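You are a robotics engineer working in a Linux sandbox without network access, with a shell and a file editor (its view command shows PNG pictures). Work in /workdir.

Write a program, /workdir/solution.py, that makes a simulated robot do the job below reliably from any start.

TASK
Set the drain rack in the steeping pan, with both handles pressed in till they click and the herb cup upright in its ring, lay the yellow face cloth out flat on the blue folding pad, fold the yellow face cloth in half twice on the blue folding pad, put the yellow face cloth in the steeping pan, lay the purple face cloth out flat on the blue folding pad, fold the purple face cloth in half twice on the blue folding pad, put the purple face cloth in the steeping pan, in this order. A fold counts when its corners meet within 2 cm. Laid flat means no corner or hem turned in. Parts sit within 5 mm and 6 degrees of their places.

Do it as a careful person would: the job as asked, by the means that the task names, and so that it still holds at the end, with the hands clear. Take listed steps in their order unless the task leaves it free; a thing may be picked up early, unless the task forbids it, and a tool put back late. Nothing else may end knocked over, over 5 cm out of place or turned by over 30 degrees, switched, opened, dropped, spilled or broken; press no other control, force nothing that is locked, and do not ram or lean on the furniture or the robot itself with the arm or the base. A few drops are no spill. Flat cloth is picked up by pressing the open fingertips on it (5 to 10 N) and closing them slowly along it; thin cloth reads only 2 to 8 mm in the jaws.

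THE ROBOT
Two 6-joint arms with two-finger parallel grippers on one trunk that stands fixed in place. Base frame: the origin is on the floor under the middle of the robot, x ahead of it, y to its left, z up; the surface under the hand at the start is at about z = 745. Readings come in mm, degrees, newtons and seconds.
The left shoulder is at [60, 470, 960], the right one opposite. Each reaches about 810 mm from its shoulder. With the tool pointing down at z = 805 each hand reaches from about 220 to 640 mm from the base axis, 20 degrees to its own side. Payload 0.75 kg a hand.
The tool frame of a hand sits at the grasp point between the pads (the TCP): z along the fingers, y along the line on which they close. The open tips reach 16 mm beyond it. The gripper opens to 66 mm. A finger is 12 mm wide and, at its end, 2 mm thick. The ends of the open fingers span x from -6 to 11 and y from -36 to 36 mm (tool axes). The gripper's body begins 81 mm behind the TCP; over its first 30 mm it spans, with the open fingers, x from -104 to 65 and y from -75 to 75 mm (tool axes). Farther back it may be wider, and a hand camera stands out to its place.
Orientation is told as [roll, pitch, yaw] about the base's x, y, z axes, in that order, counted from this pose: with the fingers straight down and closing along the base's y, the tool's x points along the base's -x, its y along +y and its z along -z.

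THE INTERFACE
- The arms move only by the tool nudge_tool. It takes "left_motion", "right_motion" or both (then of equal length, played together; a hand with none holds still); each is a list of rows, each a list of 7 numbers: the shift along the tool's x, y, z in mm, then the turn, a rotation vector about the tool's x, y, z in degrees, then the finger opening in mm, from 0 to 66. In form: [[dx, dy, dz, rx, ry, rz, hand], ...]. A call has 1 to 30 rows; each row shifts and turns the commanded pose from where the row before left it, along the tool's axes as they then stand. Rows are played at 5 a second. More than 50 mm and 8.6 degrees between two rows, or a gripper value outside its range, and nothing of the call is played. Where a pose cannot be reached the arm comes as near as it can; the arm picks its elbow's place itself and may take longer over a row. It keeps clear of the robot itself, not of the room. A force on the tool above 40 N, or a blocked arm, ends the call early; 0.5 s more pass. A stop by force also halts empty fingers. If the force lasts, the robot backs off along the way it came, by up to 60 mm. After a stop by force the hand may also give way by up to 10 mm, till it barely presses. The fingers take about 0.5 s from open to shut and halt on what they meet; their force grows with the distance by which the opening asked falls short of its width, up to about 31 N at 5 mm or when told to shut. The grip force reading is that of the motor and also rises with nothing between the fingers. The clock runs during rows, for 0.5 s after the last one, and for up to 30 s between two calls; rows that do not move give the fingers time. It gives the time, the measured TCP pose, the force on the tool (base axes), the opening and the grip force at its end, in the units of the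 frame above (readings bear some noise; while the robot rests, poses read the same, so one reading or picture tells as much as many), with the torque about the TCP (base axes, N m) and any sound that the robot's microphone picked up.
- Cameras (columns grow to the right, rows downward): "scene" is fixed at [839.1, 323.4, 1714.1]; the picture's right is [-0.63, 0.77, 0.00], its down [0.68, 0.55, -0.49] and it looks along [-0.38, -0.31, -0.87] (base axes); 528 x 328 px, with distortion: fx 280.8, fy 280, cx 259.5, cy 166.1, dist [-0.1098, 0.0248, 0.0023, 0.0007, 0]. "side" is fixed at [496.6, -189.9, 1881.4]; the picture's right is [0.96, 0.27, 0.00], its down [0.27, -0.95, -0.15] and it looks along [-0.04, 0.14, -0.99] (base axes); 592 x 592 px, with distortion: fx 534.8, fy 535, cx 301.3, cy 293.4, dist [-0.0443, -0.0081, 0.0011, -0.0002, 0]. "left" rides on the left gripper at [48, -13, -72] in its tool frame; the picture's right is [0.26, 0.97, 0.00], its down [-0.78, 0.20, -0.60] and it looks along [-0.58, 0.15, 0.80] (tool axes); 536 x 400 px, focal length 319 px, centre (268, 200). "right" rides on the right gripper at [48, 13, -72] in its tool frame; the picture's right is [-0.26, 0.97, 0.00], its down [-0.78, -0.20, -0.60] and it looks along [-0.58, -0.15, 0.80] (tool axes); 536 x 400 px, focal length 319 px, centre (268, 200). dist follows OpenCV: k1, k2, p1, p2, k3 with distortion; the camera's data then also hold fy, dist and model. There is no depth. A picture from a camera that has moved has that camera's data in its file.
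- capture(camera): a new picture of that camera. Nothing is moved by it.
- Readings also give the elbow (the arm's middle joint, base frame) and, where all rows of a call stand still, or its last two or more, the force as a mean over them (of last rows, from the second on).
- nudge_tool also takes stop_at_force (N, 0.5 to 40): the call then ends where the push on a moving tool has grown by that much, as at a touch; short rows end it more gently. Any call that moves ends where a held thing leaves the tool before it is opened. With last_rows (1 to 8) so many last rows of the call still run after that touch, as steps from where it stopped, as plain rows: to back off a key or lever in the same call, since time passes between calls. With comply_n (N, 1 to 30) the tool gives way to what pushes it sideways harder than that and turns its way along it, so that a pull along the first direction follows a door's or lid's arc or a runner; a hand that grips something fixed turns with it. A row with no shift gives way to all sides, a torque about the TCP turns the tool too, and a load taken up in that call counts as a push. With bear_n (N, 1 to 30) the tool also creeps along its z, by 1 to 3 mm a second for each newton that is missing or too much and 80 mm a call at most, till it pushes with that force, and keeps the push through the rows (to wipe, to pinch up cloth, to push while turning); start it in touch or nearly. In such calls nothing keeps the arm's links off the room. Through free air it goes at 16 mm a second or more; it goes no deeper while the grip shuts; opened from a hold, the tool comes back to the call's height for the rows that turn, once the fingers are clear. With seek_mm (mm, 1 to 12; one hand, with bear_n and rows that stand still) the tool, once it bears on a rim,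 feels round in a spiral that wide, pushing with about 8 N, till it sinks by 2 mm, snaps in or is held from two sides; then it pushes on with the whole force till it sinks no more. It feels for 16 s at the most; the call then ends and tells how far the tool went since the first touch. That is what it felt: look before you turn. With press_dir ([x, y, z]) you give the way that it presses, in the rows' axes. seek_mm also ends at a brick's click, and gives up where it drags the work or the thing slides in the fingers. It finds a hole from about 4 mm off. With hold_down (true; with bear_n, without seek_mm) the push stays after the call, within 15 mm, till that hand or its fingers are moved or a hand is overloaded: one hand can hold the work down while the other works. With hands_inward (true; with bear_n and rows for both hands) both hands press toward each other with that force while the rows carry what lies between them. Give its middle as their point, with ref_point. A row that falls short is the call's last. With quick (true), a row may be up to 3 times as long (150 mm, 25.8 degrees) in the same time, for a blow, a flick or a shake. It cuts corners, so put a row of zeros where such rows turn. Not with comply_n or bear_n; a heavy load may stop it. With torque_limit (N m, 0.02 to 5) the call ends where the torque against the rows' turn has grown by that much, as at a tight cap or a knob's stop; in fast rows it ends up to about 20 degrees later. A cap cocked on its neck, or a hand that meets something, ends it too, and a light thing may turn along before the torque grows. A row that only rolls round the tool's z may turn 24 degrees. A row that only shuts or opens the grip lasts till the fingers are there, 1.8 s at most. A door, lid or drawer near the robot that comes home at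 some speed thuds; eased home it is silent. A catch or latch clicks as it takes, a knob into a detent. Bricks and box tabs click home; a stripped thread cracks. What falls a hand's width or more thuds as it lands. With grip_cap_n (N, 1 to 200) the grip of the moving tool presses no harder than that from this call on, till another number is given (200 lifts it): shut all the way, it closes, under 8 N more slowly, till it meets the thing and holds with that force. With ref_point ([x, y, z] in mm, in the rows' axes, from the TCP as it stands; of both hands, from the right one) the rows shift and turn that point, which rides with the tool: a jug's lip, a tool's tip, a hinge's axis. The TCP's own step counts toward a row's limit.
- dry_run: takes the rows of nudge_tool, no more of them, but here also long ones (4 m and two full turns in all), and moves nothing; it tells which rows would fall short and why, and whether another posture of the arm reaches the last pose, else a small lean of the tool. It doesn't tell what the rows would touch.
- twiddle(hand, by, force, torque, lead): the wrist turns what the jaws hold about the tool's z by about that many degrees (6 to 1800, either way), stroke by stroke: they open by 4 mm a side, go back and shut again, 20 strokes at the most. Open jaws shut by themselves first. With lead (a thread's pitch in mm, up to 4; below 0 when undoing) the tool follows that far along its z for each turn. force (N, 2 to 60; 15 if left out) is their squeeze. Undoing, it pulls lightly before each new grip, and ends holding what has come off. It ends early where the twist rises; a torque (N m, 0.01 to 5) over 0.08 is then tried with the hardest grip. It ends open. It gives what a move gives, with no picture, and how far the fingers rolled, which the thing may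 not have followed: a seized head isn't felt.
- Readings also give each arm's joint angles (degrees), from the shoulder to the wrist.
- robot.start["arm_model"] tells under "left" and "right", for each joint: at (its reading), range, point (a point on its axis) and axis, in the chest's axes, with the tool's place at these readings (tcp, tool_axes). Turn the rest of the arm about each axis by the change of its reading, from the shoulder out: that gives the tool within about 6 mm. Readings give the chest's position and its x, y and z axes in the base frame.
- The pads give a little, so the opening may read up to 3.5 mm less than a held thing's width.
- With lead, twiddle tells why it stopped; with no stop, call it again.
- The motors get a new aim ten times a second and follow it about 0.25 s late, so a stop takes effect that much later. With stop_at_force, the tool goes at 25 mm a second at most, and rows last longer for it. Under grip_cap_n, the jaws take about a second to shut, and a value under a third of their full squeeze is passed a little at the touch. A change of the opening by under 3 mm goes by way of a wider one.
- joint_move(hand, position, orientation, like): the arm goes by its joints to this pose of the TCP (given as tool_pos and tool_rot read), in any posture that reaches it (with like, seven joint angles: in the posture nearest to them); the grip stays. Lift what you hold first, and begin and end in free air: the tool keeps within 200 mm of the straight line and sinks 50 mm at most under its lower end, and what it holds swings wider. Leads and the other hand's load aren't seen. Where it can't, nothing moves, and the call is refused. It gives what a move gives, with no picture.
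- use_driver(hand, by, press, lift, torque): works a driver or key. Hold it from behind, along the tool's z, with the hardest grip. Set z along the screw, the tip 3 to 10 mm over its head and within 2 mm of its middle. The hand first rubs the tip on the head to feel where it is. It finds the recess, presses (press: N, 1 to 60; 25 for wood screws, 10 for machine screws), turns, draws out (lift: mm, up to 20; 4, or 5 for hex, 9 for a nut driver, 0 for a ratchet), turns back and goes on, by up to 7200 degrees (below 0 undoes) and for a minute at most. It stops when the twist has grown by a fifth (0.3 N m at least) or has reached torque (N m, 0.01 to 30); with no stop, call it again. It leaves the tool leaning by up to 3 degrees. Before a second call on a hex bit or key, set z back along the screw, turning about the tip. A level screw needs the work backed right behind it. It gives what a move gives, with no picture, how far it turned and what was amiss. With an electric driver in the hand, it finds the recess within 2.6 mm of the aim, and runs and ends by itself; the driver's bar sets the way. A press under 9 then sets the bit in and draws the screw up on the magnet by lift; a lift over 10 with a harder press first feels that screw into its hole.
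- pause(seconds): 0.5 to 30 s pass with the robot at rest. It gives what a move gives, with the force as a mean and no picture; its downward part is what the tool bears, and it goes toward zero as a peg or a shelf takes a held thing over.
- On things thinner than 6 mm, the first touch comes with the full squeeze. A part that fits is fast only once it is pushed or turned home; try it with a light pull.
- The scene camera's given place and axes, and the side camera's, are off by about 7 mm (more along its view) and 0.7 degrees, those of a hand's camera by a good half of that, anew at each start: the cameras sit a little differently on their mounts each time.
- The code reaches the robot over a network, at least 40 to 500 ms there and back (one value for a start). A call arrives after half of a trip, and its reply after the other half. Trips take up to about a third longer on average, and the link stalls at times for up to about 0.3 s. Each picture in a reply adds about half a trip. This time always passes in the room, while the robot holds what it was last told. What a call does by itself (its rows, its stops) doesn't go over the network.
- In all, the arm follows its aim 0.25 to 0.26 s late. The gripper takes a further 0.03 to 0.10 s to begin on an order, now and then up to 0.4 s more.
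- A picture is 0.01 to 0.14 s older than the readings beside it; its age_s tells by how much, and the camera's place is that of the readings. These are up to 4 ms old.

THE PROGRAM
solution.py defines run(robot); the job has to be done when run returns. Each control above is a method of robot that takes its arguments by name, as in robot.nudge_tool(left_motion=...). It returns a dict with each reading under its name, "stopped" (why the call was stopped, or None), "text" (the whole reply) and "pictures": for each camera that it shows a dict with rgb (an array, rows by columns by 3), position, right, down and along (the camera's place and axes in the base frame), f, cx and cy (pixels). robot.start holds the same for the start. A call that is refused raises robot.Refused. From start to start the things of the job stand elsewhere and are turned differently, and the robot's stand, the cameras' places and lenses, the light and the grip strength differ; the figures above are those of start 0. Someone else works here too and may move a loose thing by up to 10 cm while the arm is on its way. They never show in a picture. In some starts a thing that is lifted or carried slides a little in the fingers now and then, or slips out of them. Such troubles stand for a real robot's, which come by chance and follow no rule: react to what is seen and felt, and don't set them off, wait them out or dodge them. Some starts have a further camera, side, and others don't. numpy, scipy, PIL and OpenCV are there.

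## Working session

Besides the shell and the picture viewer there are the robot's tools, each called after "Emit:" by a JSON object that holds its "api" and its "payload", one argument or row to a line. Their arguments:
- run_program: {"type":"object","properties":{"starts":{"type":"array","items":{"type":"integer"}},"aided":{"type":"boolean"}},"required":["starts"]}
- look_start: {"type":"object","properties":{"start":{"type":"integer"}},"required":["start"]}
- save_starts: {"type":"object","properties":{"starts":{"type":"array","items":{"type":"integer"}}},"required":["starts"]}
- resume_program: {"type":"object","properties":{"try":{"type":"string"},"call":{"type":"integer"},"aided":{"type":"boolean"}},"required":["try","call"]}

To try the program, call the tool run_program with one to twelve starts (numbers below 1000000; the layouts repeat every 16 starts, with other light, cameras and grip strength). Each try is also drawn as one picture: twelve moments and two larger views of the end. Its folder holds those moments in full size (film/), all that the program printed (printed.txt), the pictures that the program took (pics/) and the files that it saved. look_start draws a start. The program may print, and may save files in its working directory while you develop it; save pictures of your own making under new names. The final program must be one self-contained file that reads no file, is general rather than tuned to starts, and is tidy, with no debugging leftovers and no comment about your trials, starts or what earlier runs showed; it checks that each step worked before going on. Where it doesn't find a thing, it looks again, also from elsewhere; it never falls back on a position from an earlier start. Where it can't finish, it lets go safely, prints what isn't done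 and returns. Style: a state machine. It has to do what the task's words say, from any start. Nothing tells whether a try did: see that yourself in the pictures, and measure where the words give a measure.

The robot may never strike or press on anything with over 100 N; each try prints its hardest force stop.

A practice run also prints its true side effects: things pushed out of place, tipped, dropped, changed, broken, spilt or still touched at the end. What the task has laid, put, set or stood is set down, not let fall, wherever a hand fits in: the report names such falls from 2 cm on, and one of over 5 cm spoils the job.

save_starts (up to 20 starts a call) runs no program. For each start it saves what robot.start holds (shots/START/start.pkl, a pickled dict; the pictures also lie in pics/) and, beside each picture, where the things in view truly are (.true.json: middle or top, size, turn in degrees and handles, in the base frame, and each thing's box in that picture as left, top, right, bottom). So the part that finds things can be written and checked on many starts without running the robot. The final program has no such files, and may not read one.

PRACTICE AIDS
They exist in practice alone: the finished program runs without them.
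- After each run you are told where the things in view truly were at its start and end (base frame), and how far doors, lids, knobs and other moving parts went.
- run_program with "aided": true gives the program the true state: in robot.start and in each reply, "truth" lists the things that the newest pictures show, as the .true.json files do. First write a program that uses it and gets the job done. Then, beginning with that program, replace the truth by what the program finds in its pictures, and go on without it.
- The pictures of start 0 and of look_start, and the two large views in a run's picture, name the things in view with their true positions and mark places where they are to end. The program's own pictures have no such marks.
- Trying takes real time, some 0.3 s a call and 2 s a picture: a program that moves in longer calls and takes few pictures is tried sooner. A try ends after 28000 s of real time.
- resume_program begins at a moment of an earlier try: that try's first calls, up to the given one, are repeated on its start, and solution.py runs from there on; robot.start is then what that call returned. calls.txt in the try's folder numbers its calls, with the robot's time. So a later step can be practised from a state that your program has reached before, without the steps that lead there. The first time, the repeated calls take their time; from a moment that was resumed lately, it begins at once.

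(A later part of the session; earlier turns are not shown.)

```bash
cd /workdir; cat src/72_weave.py
```

```text
# ---------------------------------------------------------------- finding the corners of a folded cloth

SWATCH, SEARCH = 24, 40


def hem_offsets(picture, field, starts, inward):
    """How far inward from each start the cloth begins, for those starts where that shows."""
    across = np.arange(-36, 36, 0.5)
    values = sample(field, picture.project(starts[:, None] + across[:, None] * inward))
    first = np.argmax(ndimage.minimum_filter1d(np.nan_to_num(values), 5, origin=-2) > 0, 1)
    return across[first[(first > 4) & (values[np.arange(len(starts)), first - 4] < 0)]]


def outline_corner(picture, colour, guess, axes, reach=(np.arange(6, 25, 3), np.arange(6, 25, 3))):
    """Where a picture shows the outline's corner, near a guess and at its height; each hem is sought that far from it."""
    field = colour_field(picture, colour)
    for _ in range(3):
        for (inward, hem), along in zip((axes, axes[::-1]), reach):
            offsets = hem_offsets(picture, field, guess + along[:, None] * hem, inward)
            if 2 * len(offsets) < len(along):
                return None
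            guess = guess + inward * np.median(offsets)
    return guess


def lower_corner(picture, colour, guess, axes):
    """The outline's corner where the lowest layer may stand out by no more than a narrow strip along its near hem."""
    return outline_corner(picture, colour, level(guess, CLOTH_Z + 2), axes, (np.arange(6, 19, 3), vec(2.5, 3, 3.5)))


def pattern(picture, cloth, middle, axes, half):
    """The cloth's mottle on a level grid of millimetres; zero where the picture shows something else."""
    steps = np.arange(-half, half + 1.0)
    pixels = picture.project(middle + np.dstack(np.meshgrid(steps, steps)) @ axes)
    shown = cv2.erode((sample(cloth, pixels) > 0.3).astype(np.uint8), disc(4)).astype(np.float32)
    bright = np.log(np.nan_to_num(sample(picture.rgb, pixels)).sum(-1) + 8).astype(np.float32)
    fine, coarse = (cv2.GaussianBlur(bright * shown, (0, 0), blur) / (cv2.GaussianBlur(shown, (0, 0), blur) + 1e-4)
                    for blur in (1.0, 4.0))
    mottle = (fine - coarse) * shown
    return np.tanh(mottle / (3 * np.abs(mottle).sum() / (shown.sum() + 1) + 1e-4)).astype(np.float32)


class Swatch:
    """The pattern at some insets from one corner of a flat cloth. It shows on both faces; axes run along the two hems."""

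    def __init__(self, pictures, colour, corner, axes, insets=((28, 28),)):
        self.colour, self.inset, self.patterns = colour, np.mean(insets, 0), []
        for picture in pictures:
            seen = outline_corner(picture, colour, corner, axes)
            for inset in np.array(insets) if seen is not None else ():
                known = pattern(picture, colour_field(picture, colour), seen + inset @ axes, axes, SWATCH + 10)[10:-10, 10:-10]
                if np.mean(known != 0) > 0.65:
                    self.patterns.append((inset, known))

    def find(self, pictures, guess, axes):
        """Where the corner lies now, near a guess and at its height; None if the pattern does not show there."""
        matches, middle = [(0, None)], guess + self.inset @ axes
        for picture in pictures:
            cloth = colour_field(picture, self.colour)
            for angle in range(-12, 13, 2):
                turned = axes @ turn(UP * angle).T
                around = pattern(picture, cloth, middle, turned, SWATCH + SEARCH)
                for inset, known in self.patterns:
                    _, score, _, at = cv2.minMaxLoc(cv2.matchTemplate(around, known, cv2.TM_CCORR_NORMED))
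                    matches.append((score, middle + (vec(*at) - SEARCH - inset) @ turned))
        self.score, corner = max(matches, key=lambda match: match[0])
        return corner if self.score > 0.34 else None
```

```bash
cd /workdir; cat src/75_cloth.py
```

```text
# ---------------------------------------------------------------- pinching and carrying a cloth

LAYER, FLAP = 6.0, 26.0
HEM_SHIFT, STACK_SHIFT = vec(5.0, -15.0), vec(3.0, 2.0)
DRAW_SLIP, FOLD_CREEP, SECOND_BEND = 8.0, 2.5, 19.0
END_PINCHES = ((66.0, 24.0, 5.0, 0.0), (66.0, 24.0, 7.0, 3.0), (54.0, 32.0, 5.0, 0.0))
STRAIGHT_UP = (np.zeros(3), 0)


def at_tips(point, R):
    return Pose(point - R @ TIP_MIDDLE, R)


def holding(hand, point, azimuth, lean=10.0):
    """The shut fingertips at a point, leant away from the shoulder by at least so much and as far as reach asks."""
    twist = wrap(azimuth - bearing(point - hand.shoulder))
    lean = min(lean, 0.28 * (norm((point - hand.shoulder)[:2]) - 200))
    steepest = min(38 + 0.4 * max(point[2] - PAD_Z - 10, 0), 68)
    while True:
        pose = at_tips(point, hand.aim(point, lean, 0, twist))
        if hand.stretch(pose) < LONGEST - 20 or lean >= steepest:
            return pose
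        lean += 2


def turnover(start, end, rise):
    """Points over which a hem is turned; they end in a shallow glide, which keeps the upper layer taut."""
    span = end - level(start, end[2])
    return [end - span * (1 - share) + UP * rise * height
            for share, height in ((0.08, 0.6), (0.25, 1), (0.45, 1), (0.68, 0.5), (0.85, 0.17), (1, 0))]


def holds(hand):
    return hand.asked < 1 and hand.opening > 0.7


def widest(points):
    """The greatest level distance between two of the points."""
    return max(norm((a - b)[:2]) for a, b in itertools.combinations(points, 2))


def pressing_way(hand, pose):
    """Where a soft arm has to aim, for each mm of press, to push straight down."""
    return -UP - 0.7 * unit((pose.p - hand.shoulder) * (1, 1, 0))


def easiest_lean(hand, pose_for, leans):
    """The cost and the pose of the lean that strains the arm least."""
    options = []
    for lean in leans:
        pose = pose_for(lean)
        strain = hand.stretch(pose) - LONGEST
        options.append((0.25 * abs(lean - 12) + 0.5 * max(strain + 40, 0) + 20 * max(strain + 4, 0), lean, pose))
    return min(options, key=lambda option: option[0])


class Pinch:
    """A way to take up cloth: the outer fingertip stands at a point, the inner one a span farther in and raised by a roll.

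    With an advance, the outer fingertip slides that far in under the hems before the fingers shut."""

    def __init__(self, hand, point, inward, span, roll, press, advance=0.0, leans=range(-20, 39, 4)):
        across = np.cross(inward, UP)
        self.hand, self.inward, self.span, self.press, self.advance = hand, inward, span, press, advance
        self.azimuth = bearing(across * np.sign(across @ (point - hand.shoulder)))
        outer_tip = vec(FINGER_TIP[0], -np.sign(heading(self.azimuth + 90) @ inward) * span / 2, FINGER_TIP[2])

        def pose_for(lean):
            R = turn(across * roll) @ tilted(self.azimuth, lean)
            return Pose(point - R @ outer_tip, R)

        self.cost, self.lean, self.pose = easiest_lean(hand, pose_for, leans)
        self.spot = self.pose.apply(TIP_MIDDLE)


class CornerPinch(Pinch):
    """A pinch beside a corner, with the outer fingertip so far inside the outline; below zero it stands beyond the hem."""

    def __init__(self, hand, patch, corner, azimuth, span, inside, z):
        over_hem = inside < 0
        across, inward = heading(azimuth), heading(azimuth + 90)
        inward = -inward * np.sign(inward @ corner.outward)
        spots = patch.cells[np.linalg.norm(patch.cells - corner.point, axis=1) < 66 + inside]
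        outer, inner = (np.array([patch.depth(spots + side * span / 2 * inward + edge * across) for edge in (-5, 5)]) for side in (-1, 1))
        if over_hem:
            footing = np.minimum(inner.min(0), 10) - np.abs(outer.max(0) - inside)
        else:
            footing = np.minimum(np.minimum(inner, outer).min(0), inside)
        best = np.argmax(2 * footing - np.linalg.norm(spots - corner.point, axis=1))
        super().__init__(hand, level(spots[best], z) - span / 2 * inward, inward, span, 5 * over_hem, 6.0)
        self.corner, self.over_hem = corner, over_hem
        self.anchor = self.spot if over_hem else self.spot + inward * span / 2
        self.tab = FLAP if over_hem else (self.anchor - corner.point) @ inward


class Laundry:
    """Lays a cloth out, folds it and puts it in the pan."""

    def __init__(self, body, pad, colour, shelf, posts):
        self.body, self.pad, self.colour, self.shelf, self.posts = body, pad, colour, shelf, posts
        self.place, self.patch, self.pictures, self.hung, self.layered = None, None, {}, 0.0, False
        self.hangs, self.misses, self.best, self.idle, self.dice = 0, 0, 0.0, 0, np.random.default_rng(0)
        self.dropped, self.rejects, self.snags = pad.p, 0, 0

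    def ground(self, point):
        """The height of what the cloth lies on."""
        if np.all(np.abs(self.shelf.inverse().apply(point)[:2]) < RIM_INNER):
            return self.shelf.p[2]
        return PAD_Z if np.all(np.abs(self.pad.inverse().apply(point)[:2]) < PAD_HALF) else TABLE_Z

    def rough_place(self):
        patch = Patch([self.body.look(name) for name in self.body.fixed[-1:]], self.colour, 765)
        return patch.middle if patch.found else None

    def inspect(self, distance=480.0):
        """Look from above until the cloth's whole outline has been seen."""
        body, pictures = self.body, []
        if body.adrift:
            body.gather()
        target = self.rough_place() if self.place is None else self.place
        for attempt in range(4):
            if target is None:
                break
            near = [hand for hand in body.hands if norm((target - hand.shoulder)[:2]) < 800]
            ways = {hand: [parked(hand)] for hand in body.hands}
            for hand in near:
                lean = np.clip((norm((target - hand.shoulder)[:2]) - 520) / 7, -28, 14)
                point = level(target, PAD_Z) + vec(0, hand.sign * (480 - distance) / 2, 0)
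                ways[hand] = [hand.viewpoint(point, distance - 80 * (len(near) == 1), lean, 0, (0, 25, -25, 0)[attempt])]
            body.travel(ways, speed=220, spin=38, opening=OPEN)
            self.pictures = {hand: body.look(hand) for hand in near}
            pictures += self.pictures.values()
            patch = Patch(pictures, self.colour)
            if attempt == 0 and self.patch is not None:
                self.check_fingers(patch)
            if patch.found and (len(patch.unseen) < 6 or attempt == 3):
                self.patch, self.place = patch, patch.middle
                return patch
            target = (patch.middle + patch.unseen.mean(0)) / 2 if patch.found else self.rough_place()
        self.place = None
        raise Setback(f"the {self.colour} cloth was not seen")

    def check_fingers(self, patch):
        """Cloth that shows at a fingertip, and moves in the picture when the finger does, has stayed on it."""
        for hand, picture in self.pictures.items():
            before = colour_field(picture, self.colour)
            tips = picture.project(picture.tool.apply(FINGER_TIP * [[1, -1, 1], [1, 1, 1]]))
            beside = (tips[:, None] + circle(np.zeros(3), 16)[:, :2]).reshape(-1, 2)
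            lying = (patch.depth(picture.at_height(beside, CLOTH_Z)) > 0) & (len(self.pictures) > 1 and patch.area > 16000)
            if ((sample(before, beside) > 0.3) & ~lying).sum() < 4:
                continue
            self.body.grip([hand], 20, 0.8)
            after = colour_field(self.body.look(hand), self.colour)
            if (before * after < -0.3).sum() > 1200:
                self.snags += 1
                if self.snags > 4:
                    raise Impasse(f"the {self.colour} cloth does not come off a fingertip")
                self.pull_free(hand)
                raise Setback(f"the {self.colour} cloth stayed on a fingertip")

    def pull_free(self, hand):
        """Trail the cloth over the pad, take it with the other hand close behind this one, and draw this one out of it."""
        body, other, azimuth = self.body, self.body.other(hand), -hand.sign * 90
        start, spot, end = (vec(410, hand.sign * y, PAD_Z + z) for y, z in ((-110, 270), (15, 4), (100, 18)))
        body.travel({hand: [holding(hand, vec(380, hand.sign * 100, PAD_Z + 370), azimuth, 35)], other: [parked(other)]})
        body.go(hand, holding(hand, start, azimuth, 35), holding(hand, end, azimuth, 42), speed=130, opening=24)
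        taking = holding(other, spot, -azimuth, 35)
        body.go(other, taking.shifted(vec(0, other.sign * 40, 80)), taking.shifted(UP * 10), speed=120, opening=OPEN, free=False)
        self.bear_down({other: taking}, {other: 6})
        body.grip([other], 0, 2.4)
        body.go(hand, hand.pose.shifted(-150 * hand.pose.R[:, 2]), speed=60, free=False)
        self.let_go({other: STRAIGHT_UP})
        self.place, self.hung = spot, 0.0

    def allows(self, plan):
        return plan.cost < 200 and plan.hand.margin(plan.pose) > 0 and clearance(plan.pose.shifted(UP * 12), plan.span, np.add(self.posts, (0, 0, 12, 0))) > -3

    def pinches(self, hand, corner, liking):
        """The pinches that a hand can make at a corner, the best first; after misses, of the other kind and turned otherwise."""
        outward, plans = bearing(corner.point - hand.shoulder), []
        if norm((corner.point - hand.shoulder)[:2]) > 740:
            return []
        span, inside = min(44 + 4 * self.misses, 56), 18 if self.layered else (-6, 5)[self.misses % 2]
        for twist in range(-85, 86, 10):
            plan = CornerPinch(hand, self.patch, corner, outward + twist, span, inside, max(self.ground(corner.point), PAD_Z))
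            plan.cost += liking(plan.azimuth) + 0.05 * abs(twist) + self.dice.uniform(0, 8 * self.misses)
            plans.append(plan)
        return sorted(filter(self.allows, plans), key=lambda plan: plan.cost)

    def pinch_pair(self, left, right):
        """Pinches at two corners for both hands at once, closing across the line between them; None if there are none."""
        toward = bearing(right.point - left.point)
        plans = [self.pinches(hand, corner, lambda azimuth: 0.5 * abs(wrap(azimuth - wish)))[:8]
                 for hand, corner, wish in zip(self.body.hands, (left, right), (toward, toward + 180))]
        for pair in sorted(itertools.product(*plans), key=lambda pair: pair[0].cost + pair[1].cost):
            if self.body.gap({plan.hand: plan.pose for plan in pair}) > 20:
                return pair
        return None

    def bear_down(self, aims, presses):
        """Go down until each hand stays behind its aim by its press, in mm."""
        downs = {hand: pressing_way(hand, aim) for hand, aim in aims.items()}
        lacks = presses
        for _ in range(3):
            aims = {hand: aims[hand].shifted(lack * downs[hand]) for hand, lack in lacks.items()}
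            if not aims or self.body.travel({hand: [aim] for hand, aim in aims.items()}, speed=40, free=False, ease=False):
                break
            lacks = {hand: presses[hand] - (hand.pose.p[2] - aim.p[2]) for hand, aim in aims.items()}
            lacks = {hand: lack for hand, lack in lacks.items() if lack > 2.5}

    def pinch(self, *plans):
        """Press the open fingertips down, shut them slowly, and lift a little."""
        body = self.body
        high = 16 if self.patch.area < 0.45 * SIDE ** 2 and isinstance(plans[0], CornerPinch) else 6
        ways = {hand: [parked(hand)] * 2 for hand in body.hands}
        ways.update({plan.hand: [plan.pose.shifted(UP * 70), plan.pose.shifted(UP * (high + 14))] for plan in plans})
        for plan in plans:
            plan.hand.asked = plan.span
        body.travel(ways, speed=200, spin=38)
        body.travel({plan.hand: [plan.pose.shifted(UP * high)] for plan in plans}, speed=60, free=False)
        aims = {}
        for plan in plans:
            off = plan.hand.tips - plan.spot
            top = max(min(self.ground(plan.spot) - PAD_Z, 0), off[2] - high - 3)
            aims[plan.hand] = plan.pose.shifted(UP * top - off * (0.5, 0.5, 0) * (top <= 0))
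        for share in (1.0, 0.7, 0.4):
            self.bear_down(aims, {plan.hand: plan.press * share for plan in plans})
            self.pressed = {plan.hand: (plan.hand.tips - plan.spot, plan.hand.force) for plan in plans}
            slides = {plan.hand: [plan.hand.goal.shifted(plan.inward * plan.advance)] for plan in plans if plan.advance > 1 and share == 1}
            if slides:
                body.travel(slides, speed=25, free=False, ease=False)
            steps = [*np.linspace(1, 0, round(max(hand.asked for hand in aims) / 5.5) + 2)[1:], 0, 0]
            if not body.play({hand: [(hand.command.shifted(-0.1 * (k + 1) * UP), step * hand.asked) for k, step in enumerate(steps)]
                              for hand in aims}, grip_cap_n=self.cap):
                break
            for hand in aims:
                hand.asked, aims[hand] = hand.opening, hand.pose
        else:
            body.grip(aims, 0, 1.0)
        self.shut_at = {hand: hand.tips for hand in aims}
        body.travel({hand: [hand.pose.shifted(UP * 22)] for hand in aims}, speed=70, free=False, ease=False)
        self.misses = 0 if all(map(holds, aims)) else self.misses + 1
        if self.misses:
            raise Setback("the pinch caught no cloth")
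        self.layered = False

    def carry(self, ways, **options):
        """Move with the cloth; a stop that leaves it in the fingers is tried once more."""
        if self.body.travel(ways, **options) and all(map(holds, ways)):
            ahead = min(int(np.argmin([norm(pose.p - hand.pose.p) for pose in way])) for hand, way in ways.items())
            self.body.travel({hand: way[ahead:] for hand, way in ways.items()}, **dict(options, speed=70, spin=20))
        if not all(map(holds, ways)):
            raise Setback("the cloth slipped out of the fingers")

    def let_go(self, exits, width=58.0):
        """Open the hands and rise. An exit tells the level way to leave by, and which finger stays: 1 the rear one, -1 the front one."""
        steps, widths = {}, np.linspace(0, width, 5)[1:]
        for hand, (way, still) in exits.items():
            closing = hand.pose.R[:, 1] * np.sign(hand.pose.R[:, 1] @ way) * still
            poses = [hand.pose.shifted(closing * max(each - hand.opening, 0) / 2 + UP * 0.2 * step) for step, each in enumerate(widths)]
            poses += [poses[-1].shifted(way * share + UP * rise) for share, rise in ((0.33, 3), (0.67, 7), (1, 14), (1.1, 40), (1.1, 70), (1.1, 100))]
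            commands = hand.commands([hand.within_reach(pose) for pose in poses], False)
            steps[hand] = list(zip(commands, [*widths, *[width] * 6]))
        if self.body.play(steps):
            self.body.grip(exits, width, 0.4)
            self.body.travel({hand: [hand.pose.shifted(UP * 90)] for hand in exits}, speed=130, ease=False)

    def recover(self):
        """After a setback: lower whatever is still held, and let go."""
< truncated lines 272-407 >
...ll = skew, roll
            plans.append(plan)
        best = min(filter(self.allows, plans), key=lambda plan: plan.cost, default=None)
        if best is None:
            raise Setback("the far corners are out of reach")
        return best

    def from_above(self, corners):
        """Pictures taken steeply down on near corners, each given with the ways inward from it."""
        R = tilted(0, -13)
        self.body.travel({hand: [Pose(corner + vec(-35, 5) @ axes + UP * 200 - R @ hand.mount.p, R)]
                          for hand, (corner, axes) in corners.items()}, speed=220, spin=38, opening=OPEN)
        return {hand: self.body.look(hand) for hand in corners}

    def ends(self):
        """For each end of the first fold: the hand there, its upper and its lower corner, and the ways inward."""
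        return (self.body.left, 2, 3, self.axes * [[1], [-1]]), (self.body.right, 1, 0, self.axes)

    def learn_corners(self):
        """Note where the corners of the flat cloth lie, and the pattern beside them."""
        body, flat = self.body, np.array([corner.point for corner in self.patch.quad()])
        leftward = unit(flat[3] + flat[2] - flat[0] - flat[1])
        self.corners, self.axes = flat, np.array([np.cross(leftward, UP), leftward])
        pictures = list(self.pictures.values())
        near = self.from_above({hand: (flat[lower], axes) for hand, _, lower, axes in self.ends()})
        body.travel({hand: [hand.viewpoint(flat[upper] + 30 * (axes[1] - axes[0]), 270, 10)]
                     for hand, upper, _, axes in self.ends()}, speed=220, spin=38)
        pictures += [*near.values(), *map(body.look, body.hands)]
        hems = [np.array([unit(flat[j] - flat[k]) for j in (k ^ 1, 3 - k)]) for k in range(4)]
        self.swatches = {k: Swatch(pictures, self.colour, flat[k], hems[k]) for k in (1, 2, 3)}
        self.beside_fold = Swatch(pictures, self.colour, flat[3], hems[3], ((28, 78), (28, 95)))
        for hand, _, lower, axes in self.ends():
            seen = outline_corner(near[hand], self.colour, flat[lower], axes)
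            if seen is not None and norm(seen - flat[lower]) < 10:
                self.corners[lower] = seen

    def fold_once(self):
        """Lay the far hem a little short of the near one, and toward the right: the second fold takes that up again."""
        self.learn_corners()
        flat, (away, leftward) = self.corners, self.axes
        plans = [self.hem_pinch(hand, flat[upper], axes[1], -away) for hand, upper, _, axes in self.ends()]
        self.pinch(*plans)
        ways, aside = {}, (flat[0] + flat[3] - flat[1] - flat[2]) @ leftward / 2 + HEM_SHIFT[1]
        for plan, (hand, _, lower, axes) in zip(plans, self.ends()):
            shut, flap = self.shut_at[hand], 33 if hand.opening < 3.2 else 46
            end = shut + away * ((flat[lower] - shut) @ away + flap) + leftward * (aside + hand.sign)
            points = turnover(shut, level(end, PAD_Z + 21), 60)
            azimuths = bearing(axes[1]) + wrap(plan.azimuth - bearing(axes[1])) * vec(1, 0.6, 0.2, 0, 0, 0)
            ways[hand] = [holding(hand, point, azimuth, 20) for point, azimuth in zip(points, azimuths)]
        self.set_down(ways, {hand: STRAIGHT_UP for hand in ways})
        self.place = (flat[0] + flat[3]) / 2 + away * SIDE / 4

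    k_press, k_inset, k_open, cap = 3.0, vec(32, 32), 18.0, 200

    def stroke(self, strokes):
        """Slide the upper cloth under the lightly pressed fingertips. A stroke is a corner, the ways inward from it, and a shift."""
        body, poses = self.body, {}
        for hand, (corner, axes, _) in strokes.items():
            point = level(corner + self.k_inset @ axes, PAD_Z + 2 * LAYER)
            poses[hand] = holding(hand, point, bearing(point - hand.shoulder), 0)
        ways = {hand: [poses[hand].shifted(UP * rise) for rise in (70, 14)] if hand in poses else [parked(hand)] for hand in body.hands}
        body.travel(ways, speed=190, spin=38, opening=self.k_open)
        self.bear_down(poses, dict.fromkeys(poses, self.k_press))
        self.stroked = {hand: [(hand.tips, hand.force)] for hand in poses}
        ends = {hand: hand.pose.shifted(shift + 2 * unit(shift)) for hand, (*_, shift) in strokes.items()}
        aims = {hand: end.shifted(self.k_press * pressing_way(hand, end)) for hand, end in ends.items()}
        for _ in range(3):
            if not aims or body.travel({hand: [aim] for hand, aim in aims.items()}, speed=30, free=False, ease=False):
                break
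            [self.stroked[hand].append((hand.tips, hand.force)) for hand in aims]
            lacks = {hand: level(ends[hand].p - hand.pose.p, 0) for hand in aims}
            aims = {hand: aims[hand].shifted(lack) for hand, lack in lacks.items() if norm(lack) > 2.5}
        body.travel({hand: [hand.pose.shifted(UP * rise) for rise in (12, 60)] for hand in poses}, speed=80, free=False, ease=False)

    def place_upper(self, upper, pictures, axes):
        """Move an upper corner to where its pattern shows; False if it does not."""
        found = self.swatches[upper].find(pictures, self.corners[upper], axes)
        if found is not None:
            self.corners[upper] = found
        return found is not None

    def place_lower(self, lower, upper, pictures, axes):
        """Move a lower corner to where it shows best in front of the upper one; False if that hides it."""
        corners, sights = self.corners, [(5.0, None)]
        for picture in pictures:
            seen = lower_corner(picture, self.colour, corners[lower], axes)
            if seen is not None:
                sights.append((axes[0] @ (picture.at_height(picture.project(corners[upper]), seen[2]) - seen), seen))
        seen = max(sights, key=lambda sight: sight[0])[1]
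        corners[lower] = corners[lower] + axes[0] * max(axes[0] @ (corners[upper] - corners[lower]) - 2, 0) if seen is None else seen
        return seen is not None

    def first_gaps(self):
        """How far the left and the right upper corner lie off the lower ones, away and leftward, and which lower ones show."""
        corners, shown = self.corners, []
        for _, upper, lower, axes in self.ends():
            corners[upper] = level(corners[lower] + (HEM_SHIFT + (5, 0)) @ self.axes, CLOTH_Z + 12)
            self.place_upper(upper, self.pictures.values(), axes)
        above = self.from_above({hand: (corners[upper], axes) for hand, upper, _, axes in self.ends()})
        for hand, upper, lower, axes in self.ends():
            pictures = [above[hand], self.pictures.get(hand, above[hand])]
            if not (self.place_upper(upper, pictures[:1], axes) or self.place_upper(upper, pictures[1:], axes)):
                return None, None
            shown.append(self.place_lower(lower, upper, pictures, axes))
        return np.array([self.axes @ (corners[upper] - corners[lower]) for _, upper, lower, _ in self.ends()]), np.array(shown)

    def even_hem(self, errors):
        """Stroke the upper corners of the first fold back by their errors, where they lie on the lower layer."""
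        strokes = {}
        for (hand, upper, lower, axes), error in zip(self.ends(), errors):
            overhang = np.maximum(axes @ (self.corners[lower] - self.corners[upper]), 0)
            strokes[hand] = (self.corners[upper] + overhang @ axes, axes, -error @ self.axes)
        self.stroke(strokes)

    def edge_point(self, point, inward):
        """Where a line through a point first meets the outline, on its way inward."""
        offsets = self.patch.rim - point
        beside = (np.abs(offsets @ np.cross(inward, UP)) < 8) & (np.abs(offsets @ inward) < 40)
        return level(point + inward * (offsets[beside] @ inward).min(initial=20), PAD_Z)

    f_roll, f_short, f_high, f_shift, f_lean = 26, 16.0, 32.0, STACK_SHIFT, 12

    def take_end(self):
        """Pinch both layers in the middle of the strip's left end."""
        hand, inward = self.body.left, -self.axes[1]
        point = self.edge_point(self.corners[3] + 0.23 * SIDE * self.axes[0], inward)
        plan = Pinch(hand, point - 4 * inward, inward, *END_PINCHES[self.rejects % len(END_PINCHES)], leans=[self.f_lean])
        self.rejects += 1
        self.pinch(plan)
        if not 3.0 < hand.opening < 7.8:
            raise Setback("the pinch did not catch just the two layers")
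        self.rejects = 0
        return plan

    def watch_end(self):
        """Bring the right camera to the strip's right end, and place the two corners there."""
        hand, corners, before = self.body.right, self.corners, self.corners[1].copy()
        self.body.go(hand, hand.viewpoint(before + (5, 35) @ self.axes, 310, -3), speed=220, spin=38, opening=OPEN)
        pictures = [self.body.look(hand)]
        found = self.place_upper(1, pictures, self.axes)
        corners[0] += corners[1] - before - DRAW_SLIP * self.axes[1]
        if found:
            self.place_lower(0, 1, pictures, self.axes)

    def fold_twice(self):
        """Draw the strip to where the left hand reaches all of it, and lay its left end on the right one."""
        hand, plan, corners, (away, leftward) = self.body.left, self.take_end(), self.corners, self.axes
        draw = leftward * np.clip(-85 - corners[1][1], 22, 130)
        start, flap = self.shut_at[hand] + draw, 18 if hand.opening < 5.6 else 42
        self.carry({hand: [at_tips(start + UP * 24, plan.pose.R)]}, speed=70, free=False)
        corners += draw
        self.watch_end()
        corners[1] -= FOLD_CREEP * leftward
        beside = away @ (start - corners[3])
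        inner = vec(away @ (corners[2] - corners[3]), leftward @ (corners[0] - corners[1]) - SECOND_BEND)
        aim = level(corners[:2].mean(0) + (self.f_shift - inner / 2) @ self.axes, CLOTH_Z + 3 * LAYER + 2)
        end = level(aim + away * (beside - 2) + leftward * (flap + self.f_short), PAD_Z + self.f_high)
        R = turn(away * -self.f_roll) @ tilted(bearing(away), plan.lean)
        self.carry({hand: [at_tips(point, R) for point in turnover(start, end, 55)]}, speed=90, free=False)
        corners[3] = aim + leftward * self.guide(aim, end, R)
        corners[2] = corners[3] + inner @ self.axes
        self.body.go(self.body.right, parked(self.body.right), speed=220, spin=38)
        self.let_go({hand: (-leftward, 1)})
        self.place = corners[1] + (away + leftward) * SIDE / 4

    def guide(self, aim, point, R):
        """Draw the held end on until the pattern beside the fold says that its corner will fall on the aim; tells what it lacks."""
        hand, (away, leftward), short = self.body.left, self.axes, self.f_short
        for look in range(5):
            seen = self.beside_fold.find([self.body.look(self.body.right)], level(aim + short * leftward, PAD_Z + 24), self.axes)
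            short = short if seen is None else leftward @ (seen - aim)
            if -5 < short < 2 or look == 4:
                break
            step, before = np.clip(0.9 * short, -15, 25), hand.tips
            point = point + leftward * (leftward @ (before - point) - step)
            self.carry({hand: [at_tips(point, R)]}, speed=40, free=False)
            short -= leftward @ (before - hand.tips)
        return short

    def second_gap(self):
        """The greatest distance between the four corners. The hidden ones lie as the fold left them, and fill the outline."""
        hand, corners, axes, before = self.body.right, self.corners, self.axes, self.corners[3].copy()
        if self.breadth(self.patch) > SIDE / 2 + 30:
            return math.inf
        self.place_upper(3, self.pictures.values(), axes)
        picture = self.from_above({hand: (corners[3], axes)})[hand]
        if not self.place_upper(3, [picture], axes):
            return math.inf
        corners[2] += corners[3] - before
        outline = self.outline = outline_corner(picture, self.colour, corners[3] - UP * LAYER, axes, [np.arange(16, 35, 3)] * 2)
        if outline is None:
            return math.inf
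        for axis in axes:
            inside = (corners - outline) @ axis
            shifts = np.maximum(-inside[1:3], 0)
            shifts[inside[1:3].argmin()] -= max(inside.min() - 2, 0)
            corners[1:3] += shifts[:, None] * axis
        return widest(corners)

    @staticmethod
    def breadth(patch):
        return max(cv2.minAreaRect(patch.rim[:, :2].astype(np.float32))[1])

    # ---- putting it in the pan

    st_beside, st_roll, st_press, st_more, st_high, st_still, st_lay, st_push = 20.0, 20.0, 3.5, 4.0, 20.0, 0.4, 20.0, 0.0

    def scoop(self):
        """Slide a finger under all four near hems beside the corners, and lift them."""
        hand, (inward, leftward) = self.body.right, self.axes
        innermost = max(self.corners[0], self.corners[3], key=lambda corner: corner @ leftward)
        point = self.edge_point(innermost + self.st_beside * leftward, inward)
        advance = np.clip((self.corners[0] - point) @ inward + self.st_more, 0, 14)
        plan = Pinch(hand, point - 5 * inward, inward, OPEN, self.st_roll, self.st_press, advance)
        self.pinch(plan)
        self.carry({hand: [at_tips(self.shut_at[hand] + 12 * inward + UP * 60, plan.pose.R)]}, speed=70)
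        return plan

    def stow(self):
        """Take the folded cloth by its hems and lay it on the rack."""
        hand, plan = self.body.right, self.scoop()
        shut, inward, middle = self.shut_at[hand], plan.inward, np.mean([corner.point for corner in self.patch.quad()], 0)
        swing = turn(UP * wrap(wrap(bearing(self.shelf.R[:, 1]), 180) - plan.azimuth))
        floor, way = self.shelf.p, swing @ inward
        last = floor + swing @ level(shut - middle, 0) + way * 8 + UP * self.st_high
        drop, high = SIDE / 2 - 15, PAD_Z + SIDE / 2 + 110
        first, R = level(last + way * 105, floor[2]), plan.pose.R
        lying = turn(np.cross(inward, UP) * (self.st_lay - self.st_roll)) @ R
        self.carry({hand: [at_tips(level(shut + inward * 25, PAD_Z + drop), R), at_tips(level(shut + inward * 35, high), R),
                           at_tips(level(first, high), swing @ R), at_tips(first + UP * (drop + 15), swing @ R)]}, speed=110)
        self.carry({hand: [at_tips(level(last + way * 45, floor[2] + 0.6 * drop), swing @ R), at_tips(last, swing @ lying),
                           at_tips(last + way * self.st_push, swing @ lying)]}, speed=70, free=False)
        self.let_go({hand: (-20 * self.st_still * way, self.st_still)}, 62)
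        self.corners = (self.corners - level(shut, PAD_Z)) @ swing.T + level(last, floor[2])
        self.place, self.axes = floor, self.axes @ swing.T

    def lies_in_pan(self):
        """True if the cloth lies on the rack, and no corner of it stands out."""
        patch = Patch(self.pictures.values(), self.colour, self.shelf.p[2] + 2 * LAYER)
        return patch.found and self.breadth(patch) < SIDE / 2 + 19 and np.all(np.abs(self.shelf.inverse().apply(patch.rim)[:, :2]) < RIM_INNER + 4)
```

```bash
cd /workdir; sed -n 268,412p src/75_cloth.py
```

```text
            self.body.travel({hand: [hand.pose.shifted(UP * 90)] for hand in exits}, speed=130, ease=False)

    def recover(self):
        """After a setback: lower whatever is still held, and let go."""
        held = {hand: level(hand.tips, PAD_Z + 25) for hand in self.body.hands if holds(hand)}
        ways = {hand: [holding(hand, point, bearing(point - hand.shoulder))] for hand, point in held.items() if hand.tips[2] > point[2] + 15}
        if ways:
            self.body.travel(ways, speed=120, free=False)
        low = {hand: STRAIGHT_UP for hand in self.body.hands if hand.tips[2] < PAD_Z + 120 or hand.asked < 20}
        if low:
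            self.let_go(low)
        self.place = np.mean(list(held.values()), 0) if ways else self.place

    # ---- laying it out

    def hang(self):
        """Let the cloth hang from one corner and trail it out over the pad, away from the pan."""
        body, options = self.body, []
        for corner in self.patch.corners:
            far = norm(corner.point - self.patch.middle)
            for hand in body.hands:
                plans = self.pinches(hand, corner, lambda azimuth: 0.15 * abs(abs(wrap(azimuth + 90 - bearing(corner.outward), 180)) - 45))
                if plans:
                    keen = 60 * corner.neatness + 0.3 * far - 0.2 * corner.angle - 0.3 * plans[0].cost + self.dice.uniform(0, 15 * self.misses)
                    if self.layered:
                        keen -= corner.point[0] + corner.point[1]
                    elif self.hung:
                        keen += 0.2 * norm(corner.point - self.dropped)
                    options.append((keen + 100 * hand.sign, len(options), plans[0]))
        if not options:
            raise Setback(f"the {self.colour} cloth is out of reach")
        plan = max(options)[2]
        hand, other = plan.hand, body.other(plan.hand)
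        self.pinch(plan)
        azimuth = -hand.sign * (15, 85)[self.hangs % 2]
        top = vec(self.pad.p[0] - 40, hand.sign * 20, PAD_Z + 420)
        self.hangs += 1
        self.carry({hand: [hand.pose.shifted(UP * 80), holding(hand, level(hand.tips, PAD_Z + 330), azimuth, 35), holding(hand, top, azimuth, 45)]},
                   speed=220, spin=38)
        body.go(other, other.viewpoint(top - UP * 250, 480, 38), speed=220, spin=38, opening=OPEN)
        self.hung = self.measure(hand, other)
        start = vec(top[0], self.pad.p[1] - 95, PAD_Z + self.hung + 20)
        end = vec(top[0], start[1] + self.hung + 70 if hand is body.left else 130, PAD_Z + 14)
        body.go(other, parked(other), speed=220, spin=38)
        self.carry({hand: [holding(hand, start, azimuth, 30), holding(hand, end + (0, -30, 12), azimuth, 20), holding(hand, end, azimuth, 20)]},
                   speed=150)
        self.let_go({hand: self.exit_for(plan, azimuth, vec(0, 1, 0))})
        self.place, self.dropped = end - (0, self.hung / 2, 0), end

    def measure(self, hand, other):
        return float(np.clip(hanging_length(self.body.look(other), self.colour, hand.tips), 120, 390))

    @staticmethod
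    def exit_for(plan, azimuth, way):
        """A long tab that points backward, when the hand draws the cloth along a way, is stroked out."""
        backward = turn(UP * (azimuth - plan.azimuth)) @ plan.inward @ way > 0.7
        return (28 * way, 1) if backward and not plan.over_hem else STRAIGHT_UP

    def choose_pair(self):
        """The two pinches that are most likely to be at the ends of one hem."""
        patch, options = self.patch, []
        for left, right in itertools.permutations(patch.corners, 2):
            length, slant = norm(left.point - right.point), abs(wrap(bearing(left.point - right.point) - 90))
            if 0.72 * SIDE < length < 1.2 * SIDE and slant < 105:
                score = left.neatness + right.neatness + math.exp(-((length - SIDE) / 35) ** 2) + math.exp(-(patch.stray(left, right) / 30) ** 2)
                farther = np.cross(left.point - right.point, patch.middle - left.point)[2] > 0
                score += 0.4 * (farther != self.layered) + slant / (120 if self.idle == 2 and patch.area > 0.8 * SIDE ** 2 else -160)
                options.append((score + self.dice.uniform(0, 0.4 * self.misses), len(options), left, right))
        for score, _, left, right in sorted(options, reverse=True)[:5]:
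            pair = self.pinch_pair(left, right) if score > 0.7 else None
            if pair:
                return pair
        return None

    def spread(self, pair):
        """Lift the cloth by two corners, and draw it onto the pad from the far side."""
        line = pair[0].corner.point - pair[1].corner.point
        width = (pair[0].anchor - pair[1].anchor) @ unit(line) + np.clip(SIDE - norm(line), 0, 20) + 2
        middle = self.pad.p[1] + np.clip(15 - self.pad.p[1], 0 if self.patch.area > 0.7 * SIDE ** 2 else 20, 25)
        hem = np.clip(300, self.pad.p[0] - PAD_HALF[0] + 16, self.pad.p[0] - PAD_HALF[0] + 30)
        drop = SIDE - np.mean([plan.tab for plan in pair])
        self.pinch(*pair)
        self.hung = 0.0
        lifts, draws, exits = {}, {}, {}
        for plan in pair:
            hand, azimuth = plan.hand, -plan.hand.sign * 90
            exits[hand] = self.exit_for(plan, azimuth, vec(-1, 0, 0))
            end = vec(hem + np.clip(plan.tab, FLAP, 40), middle + hand.sign * width / 2, PAD_Z + 13)
            lifts[hand] = [hand.pose.shifted(UP * 50), holding(hand, vec(440, end[1], PAD_Z + drop + 70), azimuth, 35),
                           holding(hand, vec(hem + SIDE + 55, end[1], PAD_Z + drop + 25), azimuth, 35)]
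            draws[hand] = [holding(hand, end + step, azimuth, 20) for step in ((30, 0, 16), (0, 0, 0))]
        self.carry(lifts, speed=190, spin=36)
        self.carry(draws, speed=130)
        self.let_go(exits)
        self.place = vec(hem + SIDE / 2, middle, PAD_Z)

    def on_pad(self):
        return np.all(np.abs(self.pad.inverse().apply(self.patch.rim)[:, :2]) < PAD_HALF + 3)

    def laid_out(self):
        """True if the cloth lies flat on the pad, and square enough to the robot for folding."""
        if not (self.patch.lies_flat() and self.on_pad()):
            return False
        _, far_right, far_left, _ = self.patch.quad()
        return abs(wrap(bearing(far_left.point - far_right.point) - 90)) < 12

    def start_over(self):
        """Have the folds undone, by taking up the uppermost layer alone."""
        self.layered, self.best, self.idle = True, 0.0, 0

    def work_open(self):
        """One more move toward a flat cloth: a spread while spreads make headway, else a hang."""
        share = self.patch.area / SIDE ** 2
        if not self.misses:
            self.idle = 0 if share > self.best + (0.04 if share < 0.8 else 0.01) else self.idle + 1
            self.best = max(self.best, share)
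        ready = self.hung > 1.08 * SIDE or (share > 0.44 and self.idle < 3 + 2 * (share > 0.8) and (self.hangs or self.layered or share > 0.6))
        pair = self.choose_pair() if ready and self.misses < 4 else None
        if pair:
            self.spread(pair)
        else:
            self.best = 0.0
            self.hang()

    # ---- folding it

    def set_down(self, ways, exits):
        self.carry(ways, speed=90, spin=30, free=False)
        self.body.settle({hand: way[-1] for hand, way in ways.items()}, 1.5, 2)
        self.let_go(exits)

    def hem_pinch(self, hand, corner, along, inward):
        """A pinch over a straight hem beside its corner, as square to the hem as reach allows."""
        plans = []
        for skew, roll in itertools.product(range(0, 41, 5), (12.0, 5.0)):
            way = math.cos(math.radians(skew)) * inward + math.sin(math.radians(skew)) * along
            gap, span = 6 + 0.1 * skew, 44 + 0.45 * skew
            plan = Pinch(hand, level(corner, PAD_Z) + (16 - 0.2 * skew) * along - gap * way, way, span, roll * 44 / span, 5.5)
            plan.cost += 0.6 * skew - 2 * roll
            plan.skew, plan.roll = skew, roll
            plans.append(plan)
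        best = min(filter(self.allows, plans), key=lambda plan: plan.cost, default=None)
        if best is None:
            raise Setback("the far corners are out of reach")
        return best
```

```bash
cd /workdir; cat src/80_job.py; cat exp/c13.py
```

```text
# ---------------------------------------------------------------- the job

class State(enum.Enum):
    """The name of the method that does a step, and how often it may be taken for the rack or for one cloth."""

    CALIBRATE = "calibrate", 4
    SURVEY = "survey", 12
    FIT_HANDLE = "fit_handle", 9
    SET_RACK = "set_rack", 6
    FIT_CUP = "fit_cup", 8
    FIND_PAD = "find_pad", 5
    LAY_OUT = "lay_out", 90
    FOLD_ONCE = "fold_once", 12
    EVEN_HEM = "even_hem", 50
    FOLD_TWICE = "fold_twice", 14
    CHECK_FOLD = "check_fold", 22
    STOW = "stow", 8
    CHECK_CLOTH = "check_cloth", 12
    CHECK_RACK = "check_rack", 2
    DONE = "done", 0


ASSEMBLING = (State.SURVEY, State.FIT_HANDLE, State.SET_RACK, State.FIT_CUP)
AFTER_SETBACK = {State.FOLD_ONCE: State.LAY_OUT, State.FOLD_TWICE: State.EVEN_HEM, State.STOW: State.CHECK_FOLD}
ELSEWHERE = (vec(0, 0), vec(30, 45), vec(-25, -45), vec(50, -20))


class Job:
    """The state machine: each step checks the one before it, and names the next."""

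    def __init__(self, robot):
        self.body, self.refused = Body(robot), robot.Refused
        self.assembly, self.laundry, self.pad = None, None, None
        self.colours, self.visits, self.strokes = ["yellow", "purple"], collections.Counter(), 0

    def run(self):
        state = State.CALIBRATE
        while self.visits[state] < state.value[1]:
            self.visits[state] += 1
            try:
                state = self.step(state)
            except self.refused as refusal:
                print(f"{state.name}: {refusal}")
        self.body.gather()
        for item in self.undone():
            print("Not done:", item)

    def step(self, state):
        try:
            return getattr(self, state.value[0])()
        except Setback as setback:
            print(f"{state.name}: {setback}")
            return self.recover(state)
        except Impasse as impasse:
            print(f"{state.name}: {impasse}")
            return State.DONE

    def recover(self, state):
        if state in ASSEMBLING:
            self.assembly.let_go()
            return State.SURVEY
        if self.laundry is not None:
            self.laundry.recover()
        return AFTER_SETBACK.get(state, state)

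    def undone(self):
        assembly = self.assembly
        parts = (("pressing in both handles", assembly and all(assembly.seated)), ("setting the rack in the pan", assembly and assembly.in_pan),
                 ("standing the herb cup in its ring", assembly and assembly.cup_in))
        return [name for name, done in parts if not done] + [f"folding the {colour} cloth and putting it in the pan" for colour in self.colours]

    def elsewhere(self, state):
        return level(ELSEWHERE[(self.visits[state] - 1) % len(ELSEWHERE)], 0)

    def pad_place(self):
        """The pad's middle as a fixed camera shows it, or else as the hands' cameras do."""
        for source in (*self.body.fixed, *self.body.hands):
            place = rough_pad(self.body.look(source))
            if place is not None:
                return place
        raise Setback("the folding pad was not seen")

    # ---- the rack

    def calibrate(self):
        """Learn where the hands truly are, from views of the rack's holes."""
        body, sights = self.body, []
        for hand in body.hands:
            body.reset(hand, parked(hand))
        rack = Pose(self.pad_place() + 2 * self.elsewhere(State.CALIBRATE), np.eye(3))
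        for hand in (body.right, body.left):
            seen, rack = gather_sights(body, hand, rack)
            body.go(hand, parked(hand), speed=200, spin=36)
            if len(seen) < 4:
                raise Setback("the rack was not seen from enough sides")
            sights += seen
        if not calibrate(body.hands, sights):
            raise Setback("the views of the rack do not agree")
        self.assembly = Assembly(body, sights[-1][1].pose @ sights[-1][2])
        for _, picture, _ in sights:
            self.assembly.see_rack(picture)
        return State.SURVEY

    def next_part(self):
        assembly = self.assembly
        if any(assembly.seated) and not assembly.in_pan:
            return State.SET_RACK
        if not all(assembly.seated):
            return State.FIT_HANDLE
        return State.FIND_PAD if assembly.cup_in else State.FIT_CUP

    def survey(self):
        self.assembly.survey(self.elsewhere(State.SURVEY)[:2])
        return self.next_part()

    def fit_handle(self):
        self.assembly.fit_handle()
        return self.next_part()

    def set_rack(self):
        self.assembly.set_rack()
        return self.next_part()

    def fit_cup(self):
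        self.assembly.fit_cup()
        return self.next_part()

    # ---- the cloths

    def find_pad(self):
        body = self.body
        body.gather()
        place = self.pad_place() + self.elsewhere(State.FIND_PAD)
        body.travel({hand: [hand.viewpoint(place, 520, 12)] for hand in body.hands}, speed=220, spin=38, opening=OPEN)
        self.pad = find_pad([body.look(hand) for hand in body.hands])
        if self.pad is None:
            raise Setback("the pad's outline did not show whole")
        return self.next_cloth()

    def next_cloth(self):
        if not self.colours:
            return State.CHECK_RACK
        rack, below = self.assembly.rack, 0 if self.laundry is None else 4 * LAYER
        shelf = Pose(level(rack.p, PAD_Z + PLATE_Z + below), rack.R)
        self.laundry = Laundry(self.body, self.pad, self.colours[0], shelf, self.assembly.posts())
        self.visits.clear()
        return State.LAY_OUT

    def start_over(self, why):
        print(f"The {self.laundry.colour} cloth is opened again: {why}")
        self.laundry.start_over()
        return State.LAY_OUT

    def lay_out(self):
        self.laundry.inspect()
        if self.laundry.laid_out():
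            return State.FOLD_ONCE
        self.laundry.work_open()
        return State.LAY_OUT

    def fold_once(self):
        self.laundry.fold_once()
        self.strokes = 0
        return State.EVEN_HEM

    def even_hem(self):
        self.laundry.inspect(350)
        gaps, shown = self.laundry.first_gaps()
        if gaps is None or np.abs(gaps).max() > 45:
            return self.start_over("the first fold failed")
        errors = gaps - HEM_SHIFT
        if np.abs(errors).max() < min(4 + self.strokes, 7.5) and shown.all() and np.linalg.norm(gaps, axis=1).max() < 19.5:
            return State.FOLD_TWICE
        if self.strokes == 6:
            return self.start_over("the corners of the first fold do not meet")
        self.strokes += 1
        self.laundry.even_hem(errors - np.outer(~shown, (3, 0)))
        return State.EVEN_HEM

    def fold_twice(self):
        self.laundry.fold_twice()
        return State.CHECK_FOLD

    def check_fold(self):
        self.laundry.inspect(350)
        if self.laundry.second_gap() > min(16.5 + 0.5 * self.visits[State.FOLD_TWICE], 19):
            return self.start_over("the corners of the second fold do not meet")
        return State.STOW

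    def stow(self):
        self.laundry.stow()
        return State.CHECK_CLOTH

    def check_cloth(self):
        self.laundry.inspect(400)
        if not self.laundry.lies_in_pan():
            return self.start_over("it does not lie folded in the pan")
        self.colours.pop(0)
        return self.next_cloth()

    def check_rack(self):
        self.body.gather()
        self.assembly.check()
        return State.DONE


def run(robot):
    Job(robot).run()
SN=start_no() if 'start' in os.getcwd() else 0
DICE=np.random.default_rng(SN)
pick=lambda c:c[DICE.integers(len(c))]
Laundry.cap=(200,12)[SN%2]
def variant(W):
    v=dict(st_beside=pick((13,28)),st_more=pick((0,6)),st_lay=pick((8,20)),st_high=pick((13,21)),st_push=pick((0,10)),f_roll=pick((24,32)),f_lean=pick((3,12,12)),f_high=32)
    v['cap']=W.cap; W.__dict__.update(v); return v
def tc(W):
    t=tcloth(W.body,K[W.colour])
    return None if t is None or getattr(W,'ix',None) is None else np.array(t['own_corners'])[W.ix]-W.off
def note(W,kind,**k):
    c=tc(W); REC[-1].setdefault('ev',[]).append(dict(kind=kind,n=W.body.robot.n,true=c,est=W.corners.copy(),axes=W.axes,**k)); rec()
    if c is not None: say('  N',kind,'err',(W.corners-c)[:,:2].round().astype(int),'true',(c-c[0])[1:,:2].round().astype(int),'wide',int(widest(c)),int(widest(W.corners)))
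def after(name,f):
    g=getattr(Laundry,name)
    def h(W,*a):
        r=g(W,*a); f(W,r,*a); return r
    setattr(Laundry,name,h)
after('learn_corners',lambda W,r:note(W,'flat'))
after('first_gaps',lambda W,r:note(W,'hem',r=r[0],shown=r[1]))
_sg=Laundry.second_gap
def sg2(W):
    before=W.corners.copy(); r=_sg(W); note(W,'stack',r=r,before=before,outline=getattr(W,'outline',None),breadth=W.breadth(W.patch)); c=tc(W)
    return 0 if c is not None and widest(c)<30 and r<99 else r
Laundry.second_gap=sg2
after('watch_end',lambda W,r:note(W,'mid'))
_guide=Laundry.guide
def guide2(W,aim,point,R):
    f=W.beside_fold.find
    def find(*a):
        r=f(*a); note(W,'held',found=r,aim=aim,tips=W.body.left.tips,score=W.beside_fold.score); say('  G',r if r is None else r-aim,round(W.beside_fold.score,2)); return r
    W.beside_fold.find=find
    try: return _guide(W,aim,point,R)
    finally: W.beside_fold.find=f
Laundry.guide=guide2
_stroke=Laundry.stroke
def stroke2(W,S):
    W.stroked={}
    try: _stroke(W,S)
    finally:
        for h,L in W.stroked.items(): say('  K',h.side[0],'want',S[h][2][:2],'z',L[0][0][2]-PAD_Z,*[x for p,F in L for x in((p-L[0][0]).round(),F.round())])
        REC[-1].setdefault('ev',[]).append(dict(kind='stroke',layers=2,**{h.side[0]:dict(want=S[h][2],path=L) for h,L in W.stroked.items()})); rec()
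Laundry.stroke=stroke2
def scooped(W,plan):
    h=W.body.right; W.body.look(h,'lifted'); note(W,'scoop',shut=W.shut_at[h],jaw=h.opening,adv=plan.advance,spot=plan.spot,inward=plan.inward,v=(W.st_beside,W.st_more,W.st_lay,W.st_high,W.st_push),tips=h.tips)
after('scoop',scooped)
def panned(W,r):
    note(W,'pan0',ok=r); say('  PAN',r)
    W.from_above({W.body.right:(W.corners[3],W.axes)}); note(W,'pan1')
after('lies_in_pan',panned)
_cc=Job.check_cloth; FORCED=[]
def check_cloth(J):
    W=J.laundry
    if W.colour=='purple':
        W.inspect(400); ok=W.lies_in_pan(); FORCED.append(W.colour)
        if ok and len(FORCED)<2:
            J.body.gather(); A=J.assembly; A.check(); say('CHECK',A.cup_in,A.seated,'t',J.body.robot.last['clock'],int(time.time()-J.body.robot.t0)); J.body.look(J.body.fixed[-1]); brief(J.body); J.visits.clear()
        return J.start_over('forced' if ok else 'not in pan')
    return _cc(J)
Job.check_cloth=check_cloth
LIMIT=2700
```

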